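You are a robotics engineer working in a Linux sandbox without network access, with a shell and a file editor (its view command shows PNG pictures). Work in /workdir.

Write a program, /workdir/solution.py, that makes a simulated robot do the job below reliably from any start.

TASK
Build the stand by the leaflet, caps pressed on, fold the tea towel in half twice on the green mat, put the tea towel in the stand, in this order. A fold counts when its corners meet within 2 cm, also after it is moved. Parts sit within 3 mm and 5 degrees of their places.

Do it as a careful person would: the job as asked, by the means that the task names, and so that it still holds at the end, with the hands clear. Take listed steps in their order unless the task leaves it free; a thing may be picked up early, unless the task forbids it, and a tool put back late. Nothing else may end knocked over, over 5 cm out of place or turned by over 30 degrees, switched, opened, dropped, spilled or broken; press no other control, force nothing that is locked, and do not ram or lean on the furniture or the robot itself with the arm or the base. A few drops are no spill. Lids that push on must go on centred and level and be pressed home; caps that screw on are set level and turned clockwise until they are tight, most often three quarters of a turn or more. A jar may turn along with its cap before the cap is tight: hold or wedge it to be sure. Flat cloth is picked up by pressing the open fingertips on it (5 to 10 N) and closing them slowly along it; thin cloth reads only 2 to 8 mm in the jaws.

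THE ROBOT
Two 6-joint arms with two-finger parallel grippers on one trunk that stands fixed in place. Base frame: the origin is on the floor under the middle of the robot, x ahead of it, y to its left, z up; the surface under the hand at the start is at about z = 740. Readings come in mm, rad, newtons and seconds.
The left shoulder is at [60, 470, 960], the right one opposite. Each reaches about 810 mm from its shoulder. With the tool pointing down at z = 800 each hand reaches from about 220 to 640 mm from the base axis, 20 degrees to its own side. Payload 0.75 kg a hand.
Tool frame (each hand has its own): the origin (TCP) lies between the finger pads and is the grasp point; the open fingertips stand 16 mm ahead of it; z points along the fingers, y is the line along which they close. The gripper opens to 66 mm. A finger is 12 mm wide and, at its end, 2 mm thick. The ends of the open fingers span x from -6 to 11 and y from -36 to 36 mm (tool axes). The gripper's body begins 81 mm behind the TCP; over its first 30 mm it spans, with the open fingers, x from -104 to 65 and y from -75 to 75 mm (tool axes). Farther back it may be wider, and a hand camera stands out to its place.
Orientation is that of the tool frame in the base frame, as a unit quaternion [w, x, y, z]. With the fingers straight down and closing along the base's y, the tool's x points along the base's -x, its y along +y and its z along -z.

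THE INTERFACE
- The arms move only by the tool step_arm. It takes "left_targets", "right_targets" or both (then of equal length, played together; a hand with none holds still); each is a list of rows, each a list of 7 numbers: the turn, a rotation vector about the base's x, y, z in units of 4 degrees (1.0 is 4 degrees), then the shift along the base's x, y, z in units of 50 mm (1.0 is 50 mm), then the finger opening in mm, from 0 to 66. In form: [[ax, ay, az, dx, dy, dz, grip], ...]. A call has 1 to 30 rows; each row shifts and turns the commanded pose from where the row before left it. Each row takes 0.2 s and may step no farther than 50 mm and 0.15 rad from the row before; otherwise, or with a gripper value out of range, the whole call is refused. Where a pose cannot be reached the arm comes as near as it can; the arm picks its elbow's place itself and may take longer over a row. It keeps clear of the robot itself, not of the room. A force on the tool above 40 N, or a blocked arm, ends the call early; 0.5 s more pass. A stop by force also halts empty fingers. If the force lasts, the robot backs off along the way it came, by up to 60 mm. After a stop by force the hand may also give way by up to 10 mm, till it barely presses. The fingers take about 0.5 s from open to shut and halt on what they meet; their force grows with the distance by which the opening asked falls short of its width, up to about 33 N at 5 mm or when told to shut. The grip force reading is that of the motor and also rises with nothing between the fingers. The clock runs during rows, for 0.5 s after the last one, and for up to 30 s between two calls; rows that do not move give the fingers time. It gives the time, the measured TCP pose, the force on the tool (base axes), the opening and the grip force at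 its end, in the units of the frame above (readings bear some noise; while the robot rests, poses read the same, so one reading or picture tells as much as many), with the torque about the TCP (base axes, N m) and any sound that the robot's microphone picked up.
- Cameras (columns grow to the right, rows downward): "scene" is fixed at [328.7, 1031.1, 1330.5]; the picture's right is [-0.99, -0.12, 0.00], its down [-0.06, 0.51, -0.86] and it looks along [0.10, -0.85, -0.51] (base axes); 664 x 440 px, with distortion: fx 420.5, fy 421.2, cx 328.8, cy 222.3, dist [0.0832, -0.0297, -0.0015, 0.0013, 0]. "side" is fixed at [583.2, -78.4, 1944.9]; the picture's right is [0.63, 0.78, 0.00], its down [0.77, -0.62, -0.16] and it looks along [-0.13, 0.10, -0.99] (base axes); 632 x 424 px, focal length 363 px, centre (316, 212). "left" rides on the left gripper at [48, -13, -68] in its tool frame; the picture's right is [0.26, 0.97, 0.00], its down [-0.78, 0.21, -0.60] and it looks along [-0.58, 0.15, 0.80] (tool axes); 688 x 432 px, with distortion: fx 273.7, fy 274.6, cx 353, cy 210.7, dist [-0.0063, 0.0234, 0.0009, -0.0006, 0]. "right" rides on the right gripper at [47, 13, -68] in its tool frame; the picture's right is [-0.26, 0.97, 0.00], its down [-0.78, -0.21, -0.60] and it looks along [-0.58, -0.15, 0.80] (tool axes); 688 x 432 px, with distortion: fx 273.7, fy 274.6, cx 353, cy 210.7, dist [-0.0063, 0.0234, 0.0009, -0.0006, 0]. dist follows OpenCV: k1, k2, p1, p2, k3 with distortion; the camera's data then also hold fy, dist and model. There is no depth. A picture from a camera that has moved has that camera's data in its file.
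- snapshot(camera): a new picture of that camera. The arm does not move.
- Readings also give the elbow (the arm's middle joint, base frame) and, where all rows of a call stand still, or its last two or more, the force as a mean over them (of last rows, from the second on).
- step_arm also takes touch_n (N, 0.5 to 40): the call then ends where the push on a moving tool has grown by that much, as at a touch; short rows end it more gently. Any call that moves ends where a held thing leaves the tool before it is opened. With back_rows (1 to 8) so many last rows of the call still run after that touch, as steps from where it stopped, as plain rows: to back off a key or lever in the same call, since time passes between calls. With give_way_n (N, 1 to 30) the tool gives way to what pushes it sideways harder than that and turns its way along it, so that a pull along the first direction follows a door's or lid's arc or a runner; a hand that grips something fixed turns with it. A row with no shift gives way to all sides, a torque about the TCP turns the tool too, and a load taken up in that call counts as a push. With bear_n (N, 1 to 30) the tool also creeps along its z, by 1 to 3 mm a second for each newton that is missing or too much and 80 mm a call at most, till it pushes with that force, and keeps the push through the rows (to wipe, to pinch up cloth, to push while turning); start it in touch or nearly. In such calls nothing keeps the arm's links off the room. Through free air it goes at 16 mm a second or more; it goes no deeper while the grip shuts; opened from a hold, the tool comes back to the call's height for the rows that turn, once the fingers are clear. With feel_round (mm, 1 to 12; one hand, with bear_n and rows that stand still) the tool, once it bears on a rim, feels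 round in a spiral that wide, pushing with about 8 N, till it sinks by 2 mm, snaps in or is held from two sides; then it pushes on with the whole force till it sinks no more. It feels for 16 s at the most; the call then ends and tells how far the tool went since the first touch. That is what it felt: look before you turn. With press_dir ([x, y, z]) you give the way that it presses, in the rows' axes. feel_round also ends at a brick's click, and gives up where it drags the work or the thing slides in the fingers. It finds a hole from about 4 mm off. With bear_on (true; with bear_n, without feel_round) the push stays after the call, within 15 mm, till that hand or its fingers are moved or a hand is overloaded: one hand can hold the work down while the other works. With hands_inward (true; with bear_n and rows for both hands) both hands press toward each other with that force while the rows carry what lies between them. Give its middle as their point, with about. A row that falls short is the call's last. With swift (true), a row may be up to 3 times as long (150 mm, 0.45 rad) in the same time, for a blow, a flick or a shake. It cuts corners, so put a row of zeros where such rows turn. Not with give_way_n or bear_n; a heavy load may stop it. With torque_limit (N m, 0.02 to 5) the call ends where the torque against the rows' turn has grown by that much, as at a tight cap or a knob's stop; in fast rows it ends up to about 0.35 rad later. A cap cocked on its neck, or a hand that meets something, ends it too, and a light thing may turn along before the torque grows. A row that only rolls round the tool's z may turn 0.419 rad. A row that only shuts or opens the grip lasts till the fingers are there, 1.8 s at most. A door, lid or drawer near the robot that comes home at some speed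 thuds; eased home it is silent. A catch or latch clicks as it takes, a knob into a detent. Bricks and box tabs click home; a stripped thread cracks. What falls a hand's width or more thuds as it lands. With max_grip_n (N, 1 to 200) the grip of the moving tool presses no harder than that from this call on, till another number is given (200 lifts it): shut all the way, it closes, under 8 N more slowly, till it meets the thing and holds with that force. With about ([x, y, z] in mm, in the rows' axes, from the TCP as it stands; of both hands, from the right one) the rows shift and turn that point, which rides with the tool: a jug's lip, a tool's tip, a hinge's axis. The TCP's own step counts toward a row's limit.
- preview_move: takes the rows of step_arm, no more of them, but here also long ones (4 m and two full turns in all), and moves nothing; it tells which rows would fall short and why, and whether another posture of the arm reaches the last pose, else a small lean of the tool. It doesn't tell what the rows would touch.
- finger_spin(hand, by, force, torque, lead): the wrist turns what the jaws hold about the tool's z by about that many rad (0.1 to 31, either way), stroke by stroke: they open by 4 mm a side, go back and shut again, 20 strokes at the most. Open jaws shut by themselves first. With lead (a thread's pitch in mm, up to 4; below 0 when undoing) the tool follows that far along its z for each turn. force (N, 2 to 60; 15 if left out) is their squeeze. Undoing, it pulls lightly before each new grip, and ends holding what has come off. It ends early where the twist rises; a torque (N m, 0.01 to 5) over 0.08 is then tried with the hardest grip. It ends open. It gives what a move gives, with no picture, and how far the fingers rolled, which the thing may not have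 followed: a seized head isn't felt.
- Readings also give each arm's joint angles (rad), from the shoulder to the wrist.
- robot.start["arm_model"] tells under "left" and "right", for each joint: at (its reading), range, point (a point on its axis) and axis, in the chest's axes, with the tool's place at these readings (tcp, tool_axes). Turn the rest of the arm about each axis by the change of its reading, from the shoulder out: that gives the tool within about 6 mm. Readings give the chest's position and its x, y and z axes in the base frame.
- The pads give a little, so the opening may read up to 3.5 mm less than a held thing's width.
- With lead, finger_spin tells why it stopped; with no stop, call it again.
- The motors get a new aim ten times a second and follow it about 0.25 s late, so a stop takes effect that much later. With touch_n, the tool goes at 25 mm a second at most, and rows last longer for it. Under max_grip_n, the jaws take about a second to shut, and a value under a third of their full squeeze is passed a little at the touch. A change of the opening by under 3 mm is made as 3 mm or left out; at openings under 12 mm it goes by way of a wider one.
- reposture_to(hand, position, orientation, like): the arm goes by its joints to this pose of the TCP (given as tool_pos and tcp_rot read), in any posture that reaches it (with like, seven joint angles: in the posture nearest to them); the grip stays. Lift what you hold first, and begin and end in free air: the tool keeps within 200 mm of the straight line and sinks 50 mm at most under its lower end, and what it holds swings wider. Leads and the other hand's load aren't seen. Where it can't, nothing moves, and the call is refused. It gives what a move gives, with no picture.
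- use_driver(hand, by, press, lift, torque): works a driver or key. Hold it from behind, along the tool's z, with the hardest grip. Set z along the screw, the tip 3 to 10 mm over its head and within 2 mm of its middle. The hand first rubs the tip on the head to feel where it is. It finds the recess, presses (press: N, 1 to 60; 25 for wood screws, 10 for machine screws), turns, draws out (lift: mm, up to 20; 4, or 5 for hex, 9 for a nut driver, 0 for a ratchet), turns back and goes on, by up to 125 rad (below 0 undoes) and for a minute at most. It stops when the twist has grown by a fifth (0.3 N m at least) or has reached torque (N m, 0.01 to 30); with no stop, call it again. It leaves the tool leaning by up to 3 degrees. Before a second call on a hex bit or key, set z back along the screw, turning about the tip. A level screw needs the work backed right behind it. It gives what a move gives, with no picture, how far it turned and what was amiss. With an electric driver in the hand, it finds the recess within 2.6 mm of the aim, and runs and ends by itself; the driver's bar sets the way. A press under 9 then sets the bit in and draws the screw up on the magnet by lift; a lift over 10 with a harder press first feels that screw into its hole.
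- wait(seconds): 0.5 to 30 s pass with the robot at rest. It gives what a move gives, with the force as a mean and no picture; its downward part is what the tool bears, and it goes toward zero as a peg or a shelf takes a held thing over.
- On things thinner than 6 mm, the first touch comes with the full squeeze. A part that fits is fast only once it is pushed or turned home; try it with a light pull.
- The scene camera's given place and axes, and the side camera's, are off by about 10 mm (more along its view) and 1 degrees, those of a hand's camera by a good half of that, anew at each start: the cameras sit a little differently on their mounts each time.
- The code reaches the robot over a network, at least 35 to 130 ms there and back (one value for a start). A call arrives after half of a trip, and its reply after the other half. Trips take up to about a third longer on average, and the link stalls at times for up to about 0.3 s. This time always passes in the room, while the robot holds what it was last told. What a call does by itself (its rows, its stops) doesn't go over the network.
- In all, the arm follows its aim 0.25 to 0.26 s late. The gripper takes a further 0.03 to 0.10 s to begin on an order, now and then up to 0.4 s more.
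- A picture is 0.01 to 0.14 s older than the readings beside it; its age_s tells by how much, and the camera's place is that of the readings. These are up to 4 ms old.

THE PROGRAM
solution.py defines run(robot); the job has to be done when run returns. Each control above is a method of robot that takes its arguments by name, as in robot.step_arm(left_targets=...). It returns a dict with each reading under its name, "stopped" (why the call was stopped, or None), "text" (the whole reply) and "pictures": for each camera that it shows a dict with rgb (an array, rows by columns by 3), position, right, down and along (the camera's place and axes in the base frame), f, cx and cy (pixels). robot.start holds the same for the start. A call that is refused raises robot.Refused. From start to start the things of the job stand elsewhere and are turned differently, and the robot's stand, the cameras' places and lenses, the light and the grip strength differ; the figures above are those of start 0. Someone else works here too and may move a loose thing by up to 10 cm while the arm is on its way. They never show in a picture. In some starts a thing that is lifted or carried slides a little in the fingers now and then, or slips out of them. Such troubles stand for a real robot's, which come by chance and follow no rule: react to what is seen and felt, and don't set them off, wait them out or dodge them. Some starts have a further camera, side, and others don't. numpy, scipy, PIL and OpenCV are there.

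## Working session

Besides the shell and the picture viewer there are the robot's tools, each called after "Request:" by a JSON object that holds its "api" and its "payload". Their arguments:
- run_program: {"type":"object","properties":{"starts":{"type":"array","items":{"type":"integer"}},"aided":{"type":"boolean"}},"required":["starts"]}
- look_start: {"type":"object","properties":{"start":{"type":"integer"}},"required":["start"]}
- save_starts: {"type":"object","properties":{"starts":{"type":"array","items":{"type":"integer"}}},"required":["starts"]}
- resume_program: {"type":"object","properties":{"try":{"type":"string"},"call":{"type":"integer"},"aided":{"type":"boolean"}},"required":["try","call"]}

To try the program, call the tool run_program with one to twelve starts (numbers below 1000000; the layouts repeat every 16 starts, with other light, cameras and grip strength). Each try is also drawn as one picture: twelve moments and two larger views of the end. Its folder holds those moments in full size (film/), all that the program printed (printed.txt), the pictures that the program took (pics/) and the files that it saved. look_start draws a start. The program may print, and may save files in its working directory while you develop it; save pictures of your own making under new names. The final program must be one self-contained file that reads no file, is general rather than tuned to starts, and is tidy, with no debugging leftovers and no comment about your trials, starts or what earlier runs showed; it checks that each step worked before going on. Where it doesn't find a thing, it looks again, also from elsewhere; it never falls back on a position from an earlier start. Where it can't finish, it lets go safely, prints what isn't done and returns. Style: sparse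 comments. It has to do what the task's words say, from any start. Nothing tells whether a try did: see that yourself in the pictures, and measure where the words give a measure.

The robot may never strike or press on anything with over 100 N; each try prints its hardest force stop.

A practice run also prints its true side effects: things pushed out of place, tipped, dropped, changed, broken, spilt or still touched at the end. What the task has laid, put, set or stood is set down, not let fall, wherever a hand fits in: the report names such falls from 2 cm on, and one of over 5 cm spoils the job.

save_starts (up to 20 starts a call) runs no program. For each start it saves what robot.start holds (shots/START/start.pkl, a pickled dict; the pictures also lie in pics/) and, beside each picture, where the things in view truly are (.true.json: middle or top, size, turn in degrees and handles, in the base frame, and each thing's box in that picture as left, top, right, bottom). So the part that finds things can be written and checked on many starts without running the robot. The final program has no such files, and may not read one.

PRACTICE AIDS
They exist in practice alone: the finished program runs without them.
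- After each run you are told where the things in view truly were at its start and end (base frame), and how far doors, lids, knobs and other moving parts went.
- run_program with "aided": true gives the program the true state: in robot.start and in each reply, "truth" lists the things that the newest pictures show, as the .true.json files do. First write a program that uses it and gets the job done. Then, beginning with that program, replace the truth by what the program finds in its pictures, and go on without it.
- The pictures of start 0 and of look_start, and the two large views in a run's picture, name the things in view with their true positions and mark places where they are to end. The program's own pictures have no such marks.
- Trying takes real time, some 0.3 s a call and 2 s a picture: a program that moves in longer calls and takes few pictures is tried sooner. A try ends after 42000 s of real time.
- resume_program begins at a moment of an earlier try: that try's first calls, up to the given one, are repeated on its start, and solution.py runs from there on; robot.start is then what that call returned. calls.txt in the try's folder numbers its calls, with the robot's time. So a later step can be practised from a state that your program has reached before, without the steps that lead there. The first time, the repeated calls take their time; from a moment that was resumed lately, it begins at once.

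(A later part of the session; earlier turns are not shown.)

View /workdir/view/a.png

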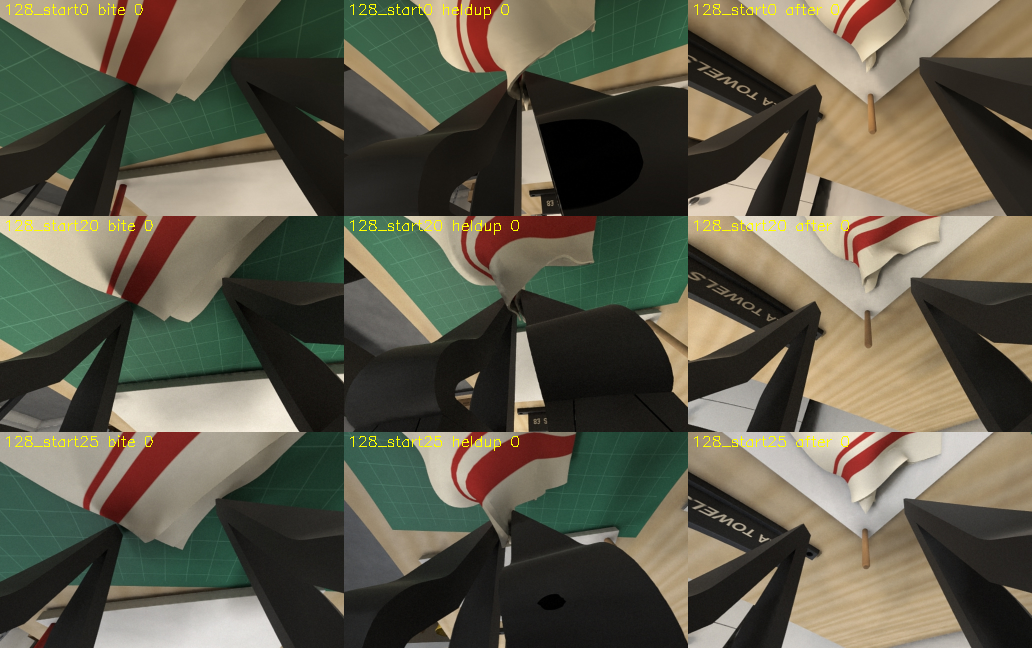

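```bash
cd /workdir && cp src/h_towel.py dev/h_towel_128.py && cp dev/h_towel_127.py src/h_towel.py
cd dev; cat > t75.py <<'E'
import re,sys,glob,numpy as np
def nums(l): return [float(x) for x in re.findall(r'-?\d+\.?\d*(?:e[-+]\d+)?',l)]
for r in sys.argv[1:]:
  for d in sorted(glob.glob(f'/workdir/runs/{r}*')):
    L=open(d+'/log.txt').read().split('\n')
    pk=lambda tag:[np.array(eval(l.split()[3]),float) for l in L if re.match(rf'PEEK \d+ {tag} ',l)]
    if not pk('done'): continue
    out=f"{d[-12:]:12s}"
    e=pk('end')[0]; s=pk('scooped')[-1]
    pr=nums([l for l in L if l.startswith('PRESSED')][-1]); sc=[nums(l) for l in L if l.startswith('SCOOP ')]
    out+=f" Ry {e[2,1]-e[1,1]:3.0f} pr {pr[1]:5.1f} n{len(sc)} op {sc[-1][1]:3.1f} lag {sc[-1][6]:5.1f} | scooped L3 {s[2,1]-e[2,1]:3.0f} z{s[2,2]-741:3.0f} L4 {s[1,1]-e[1,1]:3.0f} z{s[1,2]-741:3.0f}"
    for tag in ('low','left'):
        c=pk(tag)[-1]; out+=f" | {tag} {c[2,1]-c[0,1]:4.0f} z{c[2,2]-741:3.0f}"
    out+=' | comb '+' '.join(f"{c[2,1]-c[0,1]:3.0f}" for c in pk('combed'))
    out+=f" L1mv {pk('done')[-1][0,1]-pk('low')[-1][0,1]:2.0f} L4 {pk('done')[-1][1,1]-pk('done')[-1][0,1]:3.0f}"
    print(out)
E
python3 t75.py 119 122 127 128
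```

```text
/119_start16 Ry  -2 pr  -0.1 n1 op 3.2 lag  -2.1 | scooped L3  20 z  4 L4  12 z  0 | low  -77 z 18 | left  -71 z 22 | comb  -3  -2  -2 L1mv  1 L4 -20
/119_start20 Ry   1 pr  -1.1 n1 op 3.7 lag  -2.0 | scooped L3  24 z 15 L4  26 z 11 | low  -76 z 21 | left  -65 z 13 | comb  -3  -3  -3 L1mv -2 L4  -7
/119_start23 Ry   0 pr   0.5 n1 op 3.2 lag  -2.2 | scooped L3  16 z  0 L4  19 z  1 | low  -76 z  8 | left   -2 z 13 | comb  -4  -4  -4 L1mv  0 L4 -21
/119_start24 Ry   2 pr   0.3 n1 op 3.4 lag  -2.8 | scooped L3  31 z  8 L4  32 z  5 | low  -71 z 18 | left   -2 z  4 | comb  -3  -3  -3 L1mv -9 L4 -17
/119_start25 Ry   2 pr   0.4 n1 op 2.9 lag  -2.7 | scooped L3  14 z  0 L4  19 z  1 | low  -82 z 11 | left  -74 z  9 | comb   1   2   2 L1mv  0 L4 -15
/119_start26 Ry   2 pr  -1.3 n1 op 3.1 lag  -2.3 | scooped L3  16 z  1 L4  18 z  0 | low  -78 z  9 | left   -2 z 16 | comb  -3  -4  -5 L1mv  1 L4 -22
/119_start29 Ry   3 pr   0.2 n1 op 4.8 lag  -1.0 | scooped L3  27 z 36 L4  25 z  2 | low  -84 z 37 | left  -60 z 16 | comb   7   7   6 L1mv  0 L4  -6
/119_start31 Ry   3 pr   1.5 n1 op 3.5 lag  -2.6 | scooped L3  17 z  3 L4  21 z  2 | low  -80 z 10 | left  -65 z 25 | comb  -5  -5  -5 L1mv -1 L4 -18
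122_start144 Ry   2 pr   0.8 n1 op 2.9 lag  -3.0 | scooped L3  16 z  1 L4  20 z  1 | low  -77 z 10 | left  -78 z  8 | comb   8   8   8 L1mv  0 L4  -8
122_start150 Ry   2 pr   0.3 n1 op 3.0 lag  -1.9 | scooped L3  17 z  2 L4  24 z  4 | low  -81 z  7 | left  -80 z  6 | comb  13  13  14 L1mv  0 L4 -22
122_start158 Ry   1 pr  -0.7 n1 op 3.1 lag  -1.7 | scooped L3  26 z  3 L4  22 z  0 | low  -81 z 22 | left  -71 z 21 | comb  -6  -6  -6 L1mv  0 L4 -14
127_start161 Ry  -1 pr   1.3 n1 op 2.9 lag  -2.6 | scooped L3  23 z 15 L4  15 z  0 | low  -67 z 23 | left    5 z 13 | comb   0   0   0 L1mv  1 L4 -20
127_start162 Ry  12 pr  -1.2 n2 op 4.1 lag  -1.2 | scooped L3  13 z 29 L4  26 z 24 | low  -64 z 32 | left   -5 z  6 | comb  -5  -5  -5 L1mv  0 L4  -7
127_start163 Ry   9 pr   0.6 n1 op 4.4 lag  -2.6 | scooped L3  12 z 15 L4  22 z 14 | low  -71 z 21 | left   -7 z 12 | comb  -4  -4  -4 L1mv -5 L4 -15
127_start164 Ry   0 pr   1.3 n1 op 3.2 lag  -2.5 | scooped L3  22 z 16 L4  22 z 11 | low  -76 z 22 | left  -59 z 14 | comb  12  12  12 L1mv -12 L4   5
127_start166 Ry  -1 pr   0.3 n1 op 3.1 lag  -3.1 | scooped L3  22 z  6 L4  19 z  4 | low  -73 z 11 | left  -74 z  7 | comb  16  17  17 L1mv -8 L4  -4
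127_start168 Ry   2 pr   0.7 n1 op 3.7 lag  -3.0 | scooped L3  23 z 22 L4  13 z  8 | low  -71 z 29 | left  -50 z 27 | comb   0   0   0 L1mv  1 L4 -11
127_start169 Ry   1 pr   2.8 n1 op 3.0 lag  -2.6 | scooped L3  18 z  7 L4  19 z  6 | low  -72 z 15 | left    8 z  9 | comb   8   9   8 L1mv  1 L4  -7
127_start172 Ry   9 pr   0.4 n1 op 4.4 lag  -4.0 | scooped L3   7 z  0 L4  23 z  0 | low  -76 z  6 | left  -56 z 18 | comb  16  17  17 L1mv  1 L4  -5
127_start173 Ry   5 pr  -0.0 n1 op 3.9 lag  -2.1 | scooped L3  18 z  8 L4  20 z  9 | low  -73 z 27 | left   -6 z 10 | comb  -5  -5  -6 L1mv -14 L4 -15
s/128_start0 Ry  -2 pr   0.3 n1 op 2.9 lag  -1.7 | scooped L3  20 z  2 L4  13 z  0 | low  -82 z 10 | left  -81 z  8 | comb   8   9  10 L1mv  0 L4 -12
/128_start13 Ry   1 pr  -1.1 n1 op 4.6 lag  -1.1 | scooped L3  26 z 20 L4  30 z 12 | low  -71 z 30 | left   11 z  4 | comb  10  10  10 L1mv -5 L4   9
/128_start20 Ry   0 pr  -0.4 n1 op 3.0 lag  -3.4 | scooped L3  27 z  7 L4  16 z  0 | low  -71 z 12 | left  -78 z  7 | comb  11  11  11 L1mv -2 L4 -10
/128_start25 Ry  -1 pr   0.9 n1 op 3.4 lag  -1.6 | scooped L3  26 z  5 L4  24 z  1 | low  -74 z 14 | left  -80 z 10 | comb  -2  -2  -2 L1mv  0 L4 -19
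/128_start29 Ry   3 pr   0.4 n3 op 9.0 lag  -1.2 | scooped L3  13 z  1 L4  17 z  0 | low  -88 z  9 | left  -53 z 27 | comb   0   0   0 L1mv -1 L4 -11
s/128_start4 Ry  -1 pr   0.6 n1 op 3.5 lag  -2.0 | scooped L3  17 z  1 L4  17 z  0 | low  -74 z  8 | left  -68 z 10 | comb  12  14  14 L1mv  3 L4  -8
s/128_start9 Ry   2 pr   0.8 n2 op 3.0 lag  -3.1 | scooped L3  16 z  3 L4  19 z  4 | low  -75 z  8 | left  -77 z  8 | comb   6   8   8 L1mv  1 L4  -9
```

```bash
cd /workdir/dev && for r in 128_start0 128_start16 128_start29 122_start158 127_start173; do echo == $r; grep -E "^PINCH|^span|^FAR edge|^released|PEEK [0-9]+ (laid1|edge)" ../runs/$r/log.txt | sed 's/  */ /g' | cut -c1-175 | grep -v "^PEEK.*edge" ; done; S=0.5 COLS=3 python3 t68.py 128_start0:edge:-2 128_start0:end:0,1 128_start16:edge:-2 128_start16:end:0,1 128_start29:edge:-2 128_start29:end:0,1
```

```text
== 128_start0
PINCH left 10.0 2.5 [-6.7 6.8 5.9] [3.96 6.56 5.3 ]
PINCH right 17.5 2.5 [-5.5 -5.3 5.2] [ 8.69 -7.24 6.1 ]
span 301.17 2.5 2.5
FAR edge [ 478.34 216.11 468.62 -182.14] [0.93 0.92] lower [ 3.34 -1.89 2.62 -1.14] top [ 43.34 43.11 36.62 -41.14]
FAR edge [ 480.65 219.62 467.22 -180.38] [0.94 0.93] lower [ 2.65 -1.38 2.22 -2.38] top [ 6.65 40.62 5.22 -43.38]
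released [474.47 35.61] -4.42 [ -3.04 -11.16 2.73] [-2.23 11. 3.95]
PEEK 232 laid1 [[500,236,741],[460,-162,741],[458,-164,742],[493,231,743]] gaps [-7,-5,2] [-2,-2,1]
== 128_start16
PINCH left 7.5 2.7 [-5.8 7. 7.4] [5.62 6.52 5.51]
PINCH right 20.0 2.5 [-3.6 -6.1 7.2] [ 7.46 -6.3 6.48]
span 303.43 2.7 2.5
FAR edge [ 442.3 204.18 458.4 -188.06] [0.6 0.91] lower [ 8.3 -7.82 2.4 -3.06] top [ 4.3 35.18 24.4 -48.06]
FAR edge [ 440.04 205.06 459.22 -187.29] [0.65 0.89] lower [ 8.04 -6.94 3.22 -2.29] top [ -0.96 32.06 8.22 -39.29]
released [448.85 24.86] 0.3 [ -1.27 -11.03 2.8 ] [-4.77 13.92 4.28]
PEEK 207 laid1 [[434,220,741],[451,-178,741],[451,-171,743],[449,224,741]] gaps [15,4,0] [0,7,2]
== 128_start29
PINCH left 0.0 2.5 [-5.6 5.9 10.6] [7.18 6.45 6.87]
PINCH right 5.0 2.8 [-5.7 -6.5 8.5] [ 6.5 -6.31 6.51]
span 300.16 2.5 2.8
FAR edge [ 392.86 221.69 418.72 -174.46] [0.7 0.94] lower [8.86 0.69 9.72 4.54] top [ -4.14 52.69 35.72 -29.46]
FAR edge [ 391.37 222.44 419.38 -174.48] [0.74 0.91] lower [ 7.37 1.44 10.38 4.52] top [ -6.63 46.44 16.38 -36.48]
released [404.25 39.94] 1.54 [ -0.28 -12.08 4.29] [-3.99 11.02 3.68]
PEEK 212 laid1 [[385,231,741],[401,-167,741],[402,-164,743],[395,229,743]] gaps [10,-2,2] [1,3,2]
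== 122_start158
PINCH left 0.0 2.9 [-5.4 5.5 7.8] [5.54 5.49 5.26]
PINCH right 0.0 2.9 [-5.2 -6.9 8.9] [ 6.52 -8.19 6.19]
span 299.72 2.7 2.7
FAR edge [ 390.45 207.18 413.73 -188.21] [0.68 0.91] lower [ 2.45 -1.82 1.73 1.79] top [ -3.55 40.18 25.73 -36.21]
FAR edge [ 388.93 208.4 413.42 -188.65] [0.72 0.88] lower [ 0.93 -0.6 1.42 1.35] top [-11.07 39.4 3.42 -34.65]
released [398.82 23.75] 1.63 [ -1.29 -11.49 2.86] [-3.15 13.6 3.64]
PEEK 966 laid1 [[390,215,741],[406,-183,741],[404,-182,743],[397,215,742]] gaps [7,0,1] [-2,1,2]
== 127_start173
PINCH left 0.0 2.9 [-5.8 6.4 9.4] [6.54 7.14 6.49]
PINCH right 2.5 2.9 [-5.4 -6.1 9.2] [ 6.81 -5.23 7.38]
span 300.31 2.9 2.8
FAR edge [ 395.27 217.92 422.73 -178.64] [0.7 0.95] lower [11.27 0.92 12.73 2.36] top [ -1.73 53.92 37.73 -34.64]
FAR edge [ 393.62 219.4 421.37 -178.33] [0.73 0.92] lower [ 9.62 2.4 10.37 2.67] top [ -6.38 52.4 12.37 -36.33]
released [405.02 34.4 ] 2.09 [ -1.53 -12.5 3.45] [-2.62 12.56 4.4 ]
PEEK 880 laid1 [[385,226,741],[406,-172,741],[405,-167,743],[391,224,741]] gaps [6,-2,0] [-1,5,2]
```

View /workdir/view/a.png

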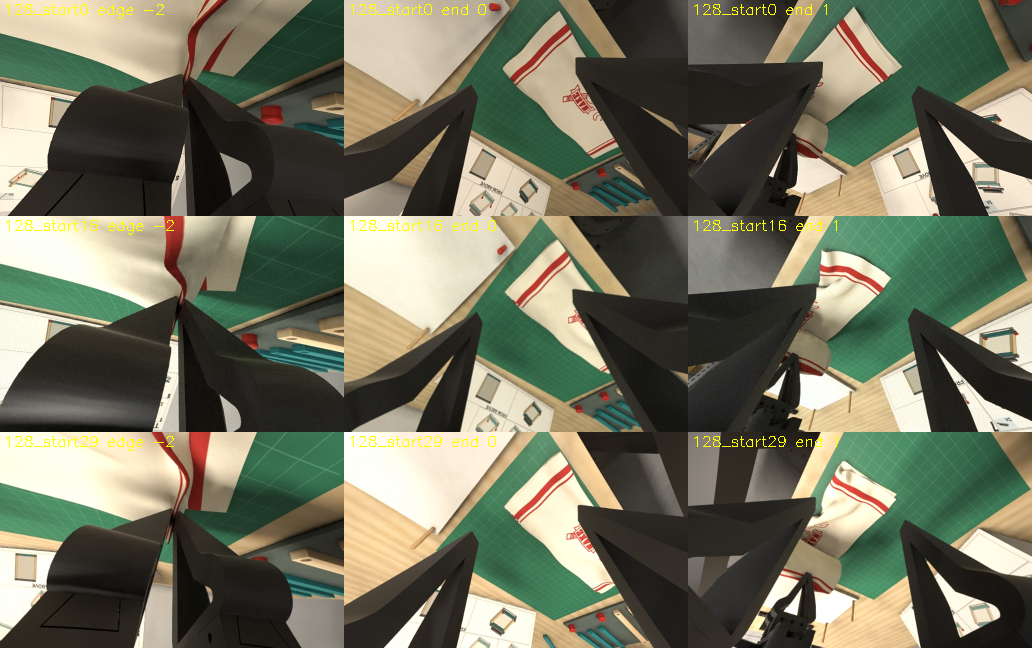

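```bash
cd /workdir/dev && cat > t76.py <<'E'
import re,sys,glob,numpy as np
def nums(l): return [float(x) for x in re.findall(r'-?\d+\.?\d*(?:e[-+]\d+)?',l)]
for r in sys.argv[1:]:
  for d in sorted(glob.glob(f'/workdir/runs/{r}*')):
    L=open(d+'/log.txt').read().split('\n')
    pk=lambda tag:[np.array(eval(l.split()[3]),int) for l in L if re.match(rf'PEEK \d+ {tag} ',l)]
    if not pk('laid1'): continue
    n=int(d.split('start')[1].split('_')[0])%16; mx=485 if n in (0,2,5,9,12,15) else 435
    f=lambda v:' '.join(f'{x:3d}' for x in v)
    h=pk('hang')[-1]; l=pk('laid1')[-1]
    w=[nums(x.split(']')[-1])[0] for x in L if x.startswith('END left') or x.startswith('END right')][:2]
    print(f"{d[-12:]:12s} hang L {f((h[0]-h[3])[:2])} z{h[0,2]-741:2d} R {f((h[1]-h[2])[:2])} z{h[1,2]-741:2d} | far {l[0,0]-mx:3d} {l[1,0]-mx:3d} | L {f((l[3]-l[0])[:2])} R {f((l[2]-l[1])[:2])} w {f([int(x) for x in w])}")
E
python3 t76.py 119 122 127 128; python3 - <<'E'
from lib import *
ims=[]
for r in ('128_start0','128_start16','128_start29'):
    P=[e for e in records(r,'peek') if e[1] in ('hang','laid1')]
    ims+=[e[3][60:260,200:460] for e in P]
grid(ims[::2]+ims[1::2],cols=3,scale=1.4)
E
```

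```text
/119_start16 hang L -65  52 z30 R -47 -29 z30 | far -22 -21 | L  -4  -8 R  -3  -2 w 138 135
/119_start20 hang L -76  58 z24 R -54 -28 z24 | far  13 -25 | L  -9  -6 R   3   1 w 133 139
/119_start23 hang L -52  62 z28 R -49 -26 z24 | far   2 -24 | L  -2  -6 R   1   0 w 132 138
/119_start24 hang L -78  56 z21 R -53 -33 z22 | far  15 -30 | L  -6  -5 R  -1   2 w 135 141
/119_start25 hang L -45  62 z25 R -49 -31 z24 | far  11 -18 | L  -3  -5 R   3   2 w 132 138
/119_start26 hang L -74  50 z33 R -53 -29 z25 | far -18 -23 | L  -6  -4 R   1   2 w 139 136
/119_start29 hang L -80  60 z28 R -56 -30 z21 | far  15 -25 | L  -6  -4 R   2   3 w 136 136
/119_start31 hang L -42  61 z24 R -49 -30 z27 | far   6 -20 | L  -6  -4 R   3   3 w 134 138
122_start144 hang L -50  54 z18 R -47 -37 z33 | far  13 -23 | L  -3  -4 R   2   2 w 133 137
122_start150 hang L -85  57 z27 R -54 -31 z22 | far  11 -24 | L  -7  -3 R   3   2 w 136 137
122_start158 hang L -87  57 z27 R -55 -31 z23 | far -45 -29 | L   7   0 R  -2   1 w 141 134
127_start161 hang L -61  60 z32 R -47 -21 z22 | far   2 -29 | L   0  -5 R  -5  -1 w 141 138
127_start162 hang L -28  54 z45 R -51 -18 z24 | far  -3 -21 | L  -6   5 R   5  12 w 126 140
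127_start163 hang L -76  56 z25 R -53 -32 z23 | far -48 -26 | L   2   2 R   0   9 w 137 134
127_start164 hang L -60  57 z24 R -48 -30 z18 | far   8 -16 | L -10  -4 R   0   0 w 136 138
127_start166 hang L -86  48 z27 R -53 -31 z26 | far -13 -22 | L  -7  -6 R  -1  -1 w 135 138
127_start168 hang L -80  54 z25 R -52 -33 z25 | far  17 -25 | L  -9  -3 R  -1   2 w 138 141
127_start169 hang L -45  65 z25 R -47 -30 z22 | far  20 -20 | L  -6  -4 R   1   1 w 139 137
127_start172 hang L -54  52 z38 R -49 -21 z27 | far   8 -16 | L  -6   1 R  14   9 w 134 139
127_start173 hang L -68  57 z26 R -57 -29 z19 | far -50 -29 | L   6  -2 R  -1   5 w 137 139
s/128_start0 hang L -63  59 z32 R -46 -29 z30 | far  15 -25 | L  -7  -5 R  -2  -2 w 139 137
/128_start13 hang L -78  56 z26 R -55 -32 z23 | far  30 -28 | L  -5  -6 R   6   1 w 135 138
/128_start16 hang L -78  51 z30 R -47 -28 z37 | far -51 -34 | L  15   4 R   0   7 w 135 133
/128_start20 hang L -73  54 z27 R -38 -24 z20 | far  21 -13 | L  -8  -6 R   0   0 w 138 139
/128_start25 hang L -39  68 z28 R -50 -26 z20 | far  29 -15 | L  -5  -6 R   1  -1 w 136 137
/128_start29 hang L -76  57 z28 R -52 -26 z23 | far -50 -34 | L  10  -2 R   1   3 w 137 123
s/128_start4 hang L -77  54 z26 R -49 -31 z23 | far   0 -19 | L  -9  -7 R   0  -1 w 137 138
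s/128_start9 hang L -45  69 z29 R -40 -26 z13 | far  19  -8 | L  -4  -4 R   4   2 w 136 137
```

View /workdir/view/a.png

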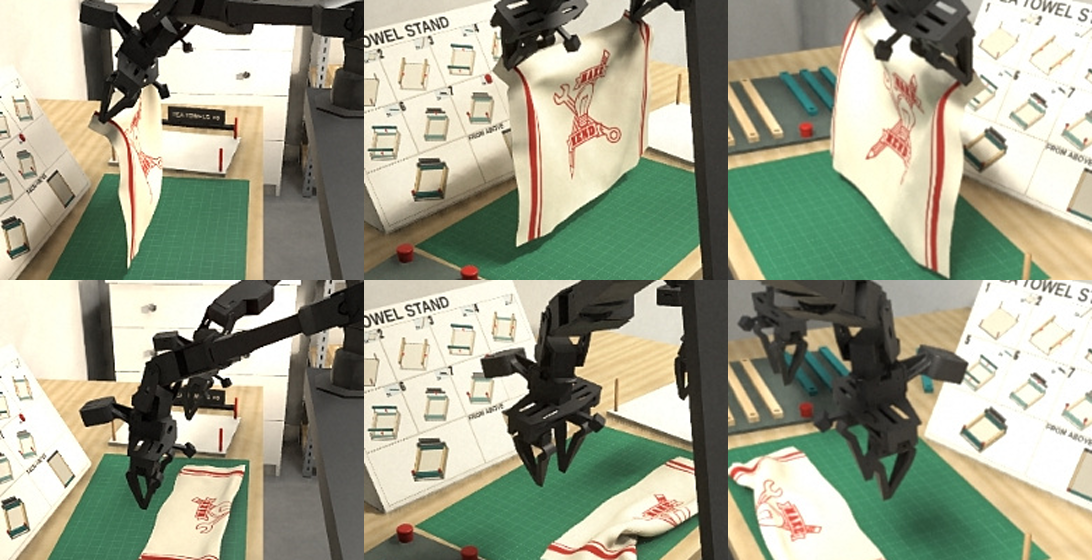

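```bash
cd /workdir/dev && cat > t77.py <<'E'
import re,sys,glob,numpy as np
def nums(l): return [float(x) for x in re.findall(r'-?\d+\.?\d*(?:e[-+]\d+)?',l)]
R=[]
for r in sys.argv[1:]:
  for d in sorted(glob.glob(f'/workdir/runs/{r}*')):
    L=open(d+'/log.txt').read().split('\n')
    pk=lambda tag:[np.array(eval(l.split()[3]),float) for l in L if re.match(rf'PEEK \d+ {tag} ',l)]
    if not pk('jogged'): continue
    E=[nums(l) for l in L if l.startswith('END left') or l.startswith('END right')]
    a=[nums(l) for l in L if l.startswith('END right')][-1]; b=[nums(l) for l in L if l.startswith('END left')][0]
    seen=np.hypot((a[0]+a[3]-b[0]-b[3])/2,(a[1]+a[4]-b[1]-b[4])/2)
    e=pk('end'); c=pk('done')[-1]; j=pk('jogged')[-1]
    R.append((seen, e[1][0,1]-e[0][1,1], c[2,1]-c[0,1], j[2,1]-j[0,1], c[1,1]-c[0,1], d[-11:]))
for r in sorted(R): print(' '.join(f'{x:4.0f}' for x in r[:-1]), r[-1], end=' | ')
print(np.corrcoef(np.array([r[:-1] for r in R]).T).round(2))
E
python3 t77.py 119 122 127 128; python3 - <<'E'
from lib import *
ims=[];lab=[]
for r in ('128_start4','128_start25','127_start166','127_start173'):
    for tag in ('low','left','done','jogged'):
        P=[e for e in records(r,'peek') if e[1]==tag and e[2]=='left']
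        ims.append(P[-1][3][:200,190:520]); lab.append(r[-3:]+tag)
grid(ims,cols=4,labels=lab,scale=0.9)
E
```

```text
 270  283   -4   -1  -15 27_start163 |  271  279   -6   -2  -15 27_start173 |  274  284   -6   -4  -14 22_start158 |  275  274    6    6   -6 119_start29 |  276  279    0    2  -11 128_start29 |  279  273   -3   -1  -17 119_start24 |  280  275   10   10    9 128_start13 |  280  276   -3   -3   -7 119_start20 |  281  277   -5   -5   -7 27_start162 |  283  278   17   15   -5 27_start172 |  283  279    2    4  -15 119_start25 |  283  283   -5   -1  -22 119_start26 |  284  280   -2    7  -20 119_start16 |  284  280   -5   -2  -21 119_start23 |  286  285   -6   -3  -18 119_start31 |  287  279   -1   -1  -11 27_start168 |  287  283   12   12    5 27_start164 |  287  283    8    8   -7 27_start169 |  289  286    0    9  -20 27_start161 |  289  288   14   18  -22 22_start150 |  289  287    8   12   -9 /128_start9 |  290  287   17   16   -4 27_start166 |  290  286   -4   -8  -19 128_start25 |  290  287    8    8   -8 22_start144 |  290  285   10    8  -12 /128_start0 |  291  287   14   17   -8 /128_start4 |  292  287   12   14  -10 128_start20 | [[ 1.    0.65  0.53  0.52  0.01]
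 [ 0.65  1.    0.32  0.39 -0.23]
 [ 0.53  0.32  1.    0.93  0.55]
 [ 0.52  0.39  0.93  1.    0.38]
 [ 0.01 -0.23  0.55  0.38  1.  ]]
```

View /workdir/view/a.png

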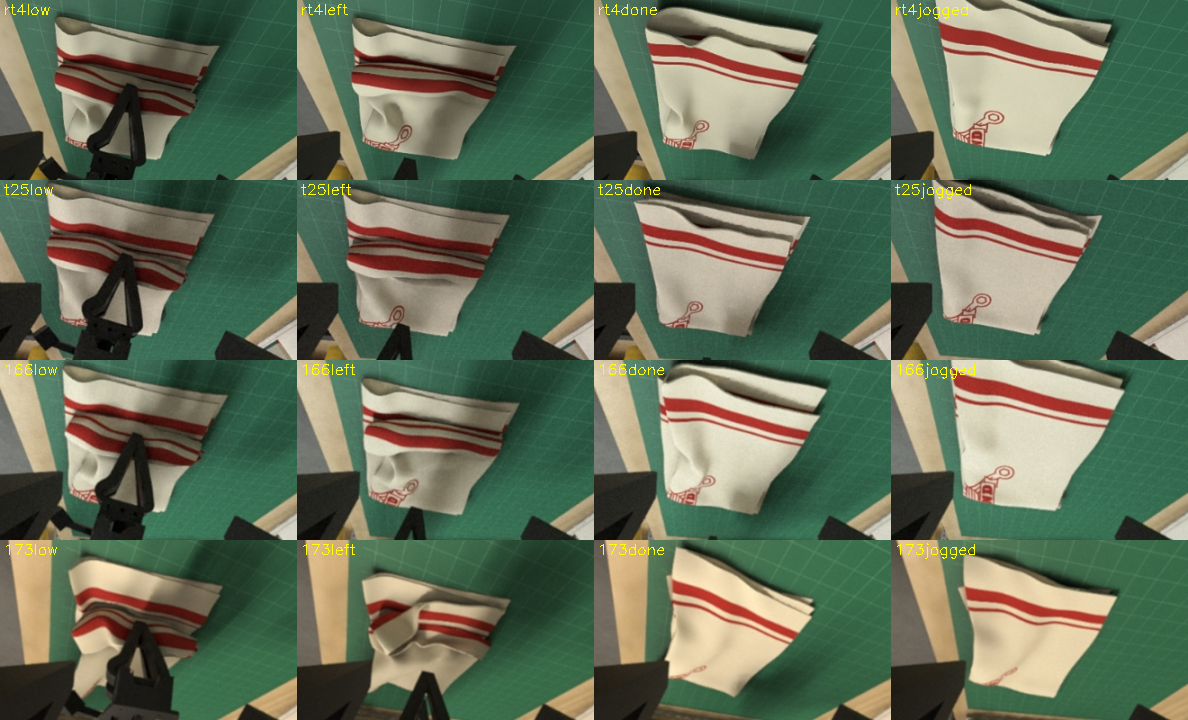

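```bash
cd /workdir
python3 - <<'E'
exec(open('dev/ed.py').read())
sub('src/h_towel.py',
 ("edge = frame([self.mat[0, 3] - 12, self.lane() - 10, CLOTH])", "edge = frame([np.clip(460, *self.mat[0, 3] + [-25, 25]), self.lane() - 10, CLOTH])"),
 ("lift = both((95, length, 35, 0))", "lift = both((135, length, 35, 0))"),
 ("self.move_together(both((95, length, 35, 0)))", "self.move_together(both((135, length, 35, 0)))"),
 ("both((75, length - 70, 30, 0), (-20, 145, 15, 0), (-104, 140, 5, 0))", "both(*P['lay'])"),
 ("stops = (-80, 80, 25, 0), (-35, 44, 35, 0)", "stops = (-125, 105, 10, 0), (-90, 75, 25, 0), (-40, 44, 35, 0)"),
 ("edge = edge @ frame([-1.5, 14, 0], rz(rad(-1.9)))", "edge = edge @ frame([1, 16, 0], rz(rad(-2.5)))"),
 ("aim2=4,  #dev\n", "aim2=4,  #dev\n         lay=((120, 238, 35, 0), (65, 208, 30, 0), (0, 183, 22, 0), (-75, 158, 12, 0), (-141, 140, 5, 0)), tamps=(),  #dev\n"),
 ('''        self.even_out(self.folded @ frame([*FOLDED, 0]), 4)
''', '''        for x in P['tamps']:
            self.tamp(self.left, self.folded @ frame([FOLDED[0] - x, FOLDED[1], 0]))
            watch(self, self.left, apply(self.folded, [10, 75, 15]), -np.pi / 2 + 0.2, 250, 45); peek(self, 'tamped'); self.watcher = None  #dev
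        self.even_out(self.folded @ frame([*FOLDED, 0]), 4)
'''),
 ('''    def find_folded(self):''', '''    def tamp(self, arm, end):
        """One finger slides on the mat up to the end, against its y, and pushes back the layers that stand out."""
        heading, width = bearing(end[:, 0]), 50
        for pitch in rad(np.arange(0, 36, 2.5)):
            poses = [frame(apply(end, [0, y, 0]), spin(-end[:3, 0] * 11 / width)) @ tip_pose(-width / 2 * end[:3, 1], heading, pitch)
                     for y in (42, -6)]
            if arm.margin(poses[1]) > 0.08:
                break
        self.travel(arm, raised(poses[0], 50), raised(poses[0], 18), opening=width)
        self.settle(arm, within=1.5)
        self.move(arm, poses[0], speed=30)
        self.move_together({arm: poses[1:]}, speed=20, push={arm: -2 * UP})
        say('TAMP', tips(arm) - apply(arm.goal, TIP * UP), float(deg(pitch))); self.shoot(arm, 'tamp'); peek(self, 'tamping')  #dev
        self.move(arm, shifted(poses[1], 8 * end[:3, 1] + 6 * UP), shifted(poses[1], 12 * end[:3, 1] + 60 * UP), speed=40)

    def find_folded(self):'''),
)
E
cat > dev/e51.py <<'E'
VARIANTS = {0: dict(hem2=45, tamps=(18,)), 1: dict(hem2=35, tamps=(60, 18))}
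def run(robot):
    try:
        P.update(VARIANTS.get(start_number() // 16 % len(VARIANTS), {}))
        job = Job(robot)
        steps = job.steps()
        job.work(steps[:1] + [('s', job.survey_stand)] + steps[2:3] + steps[14:-2])
    except Exception:
        say(traceback.format_exc())
E
python3 dev/build.py dev/devtools.py dev/e51.py
```

```text
(no output)
```

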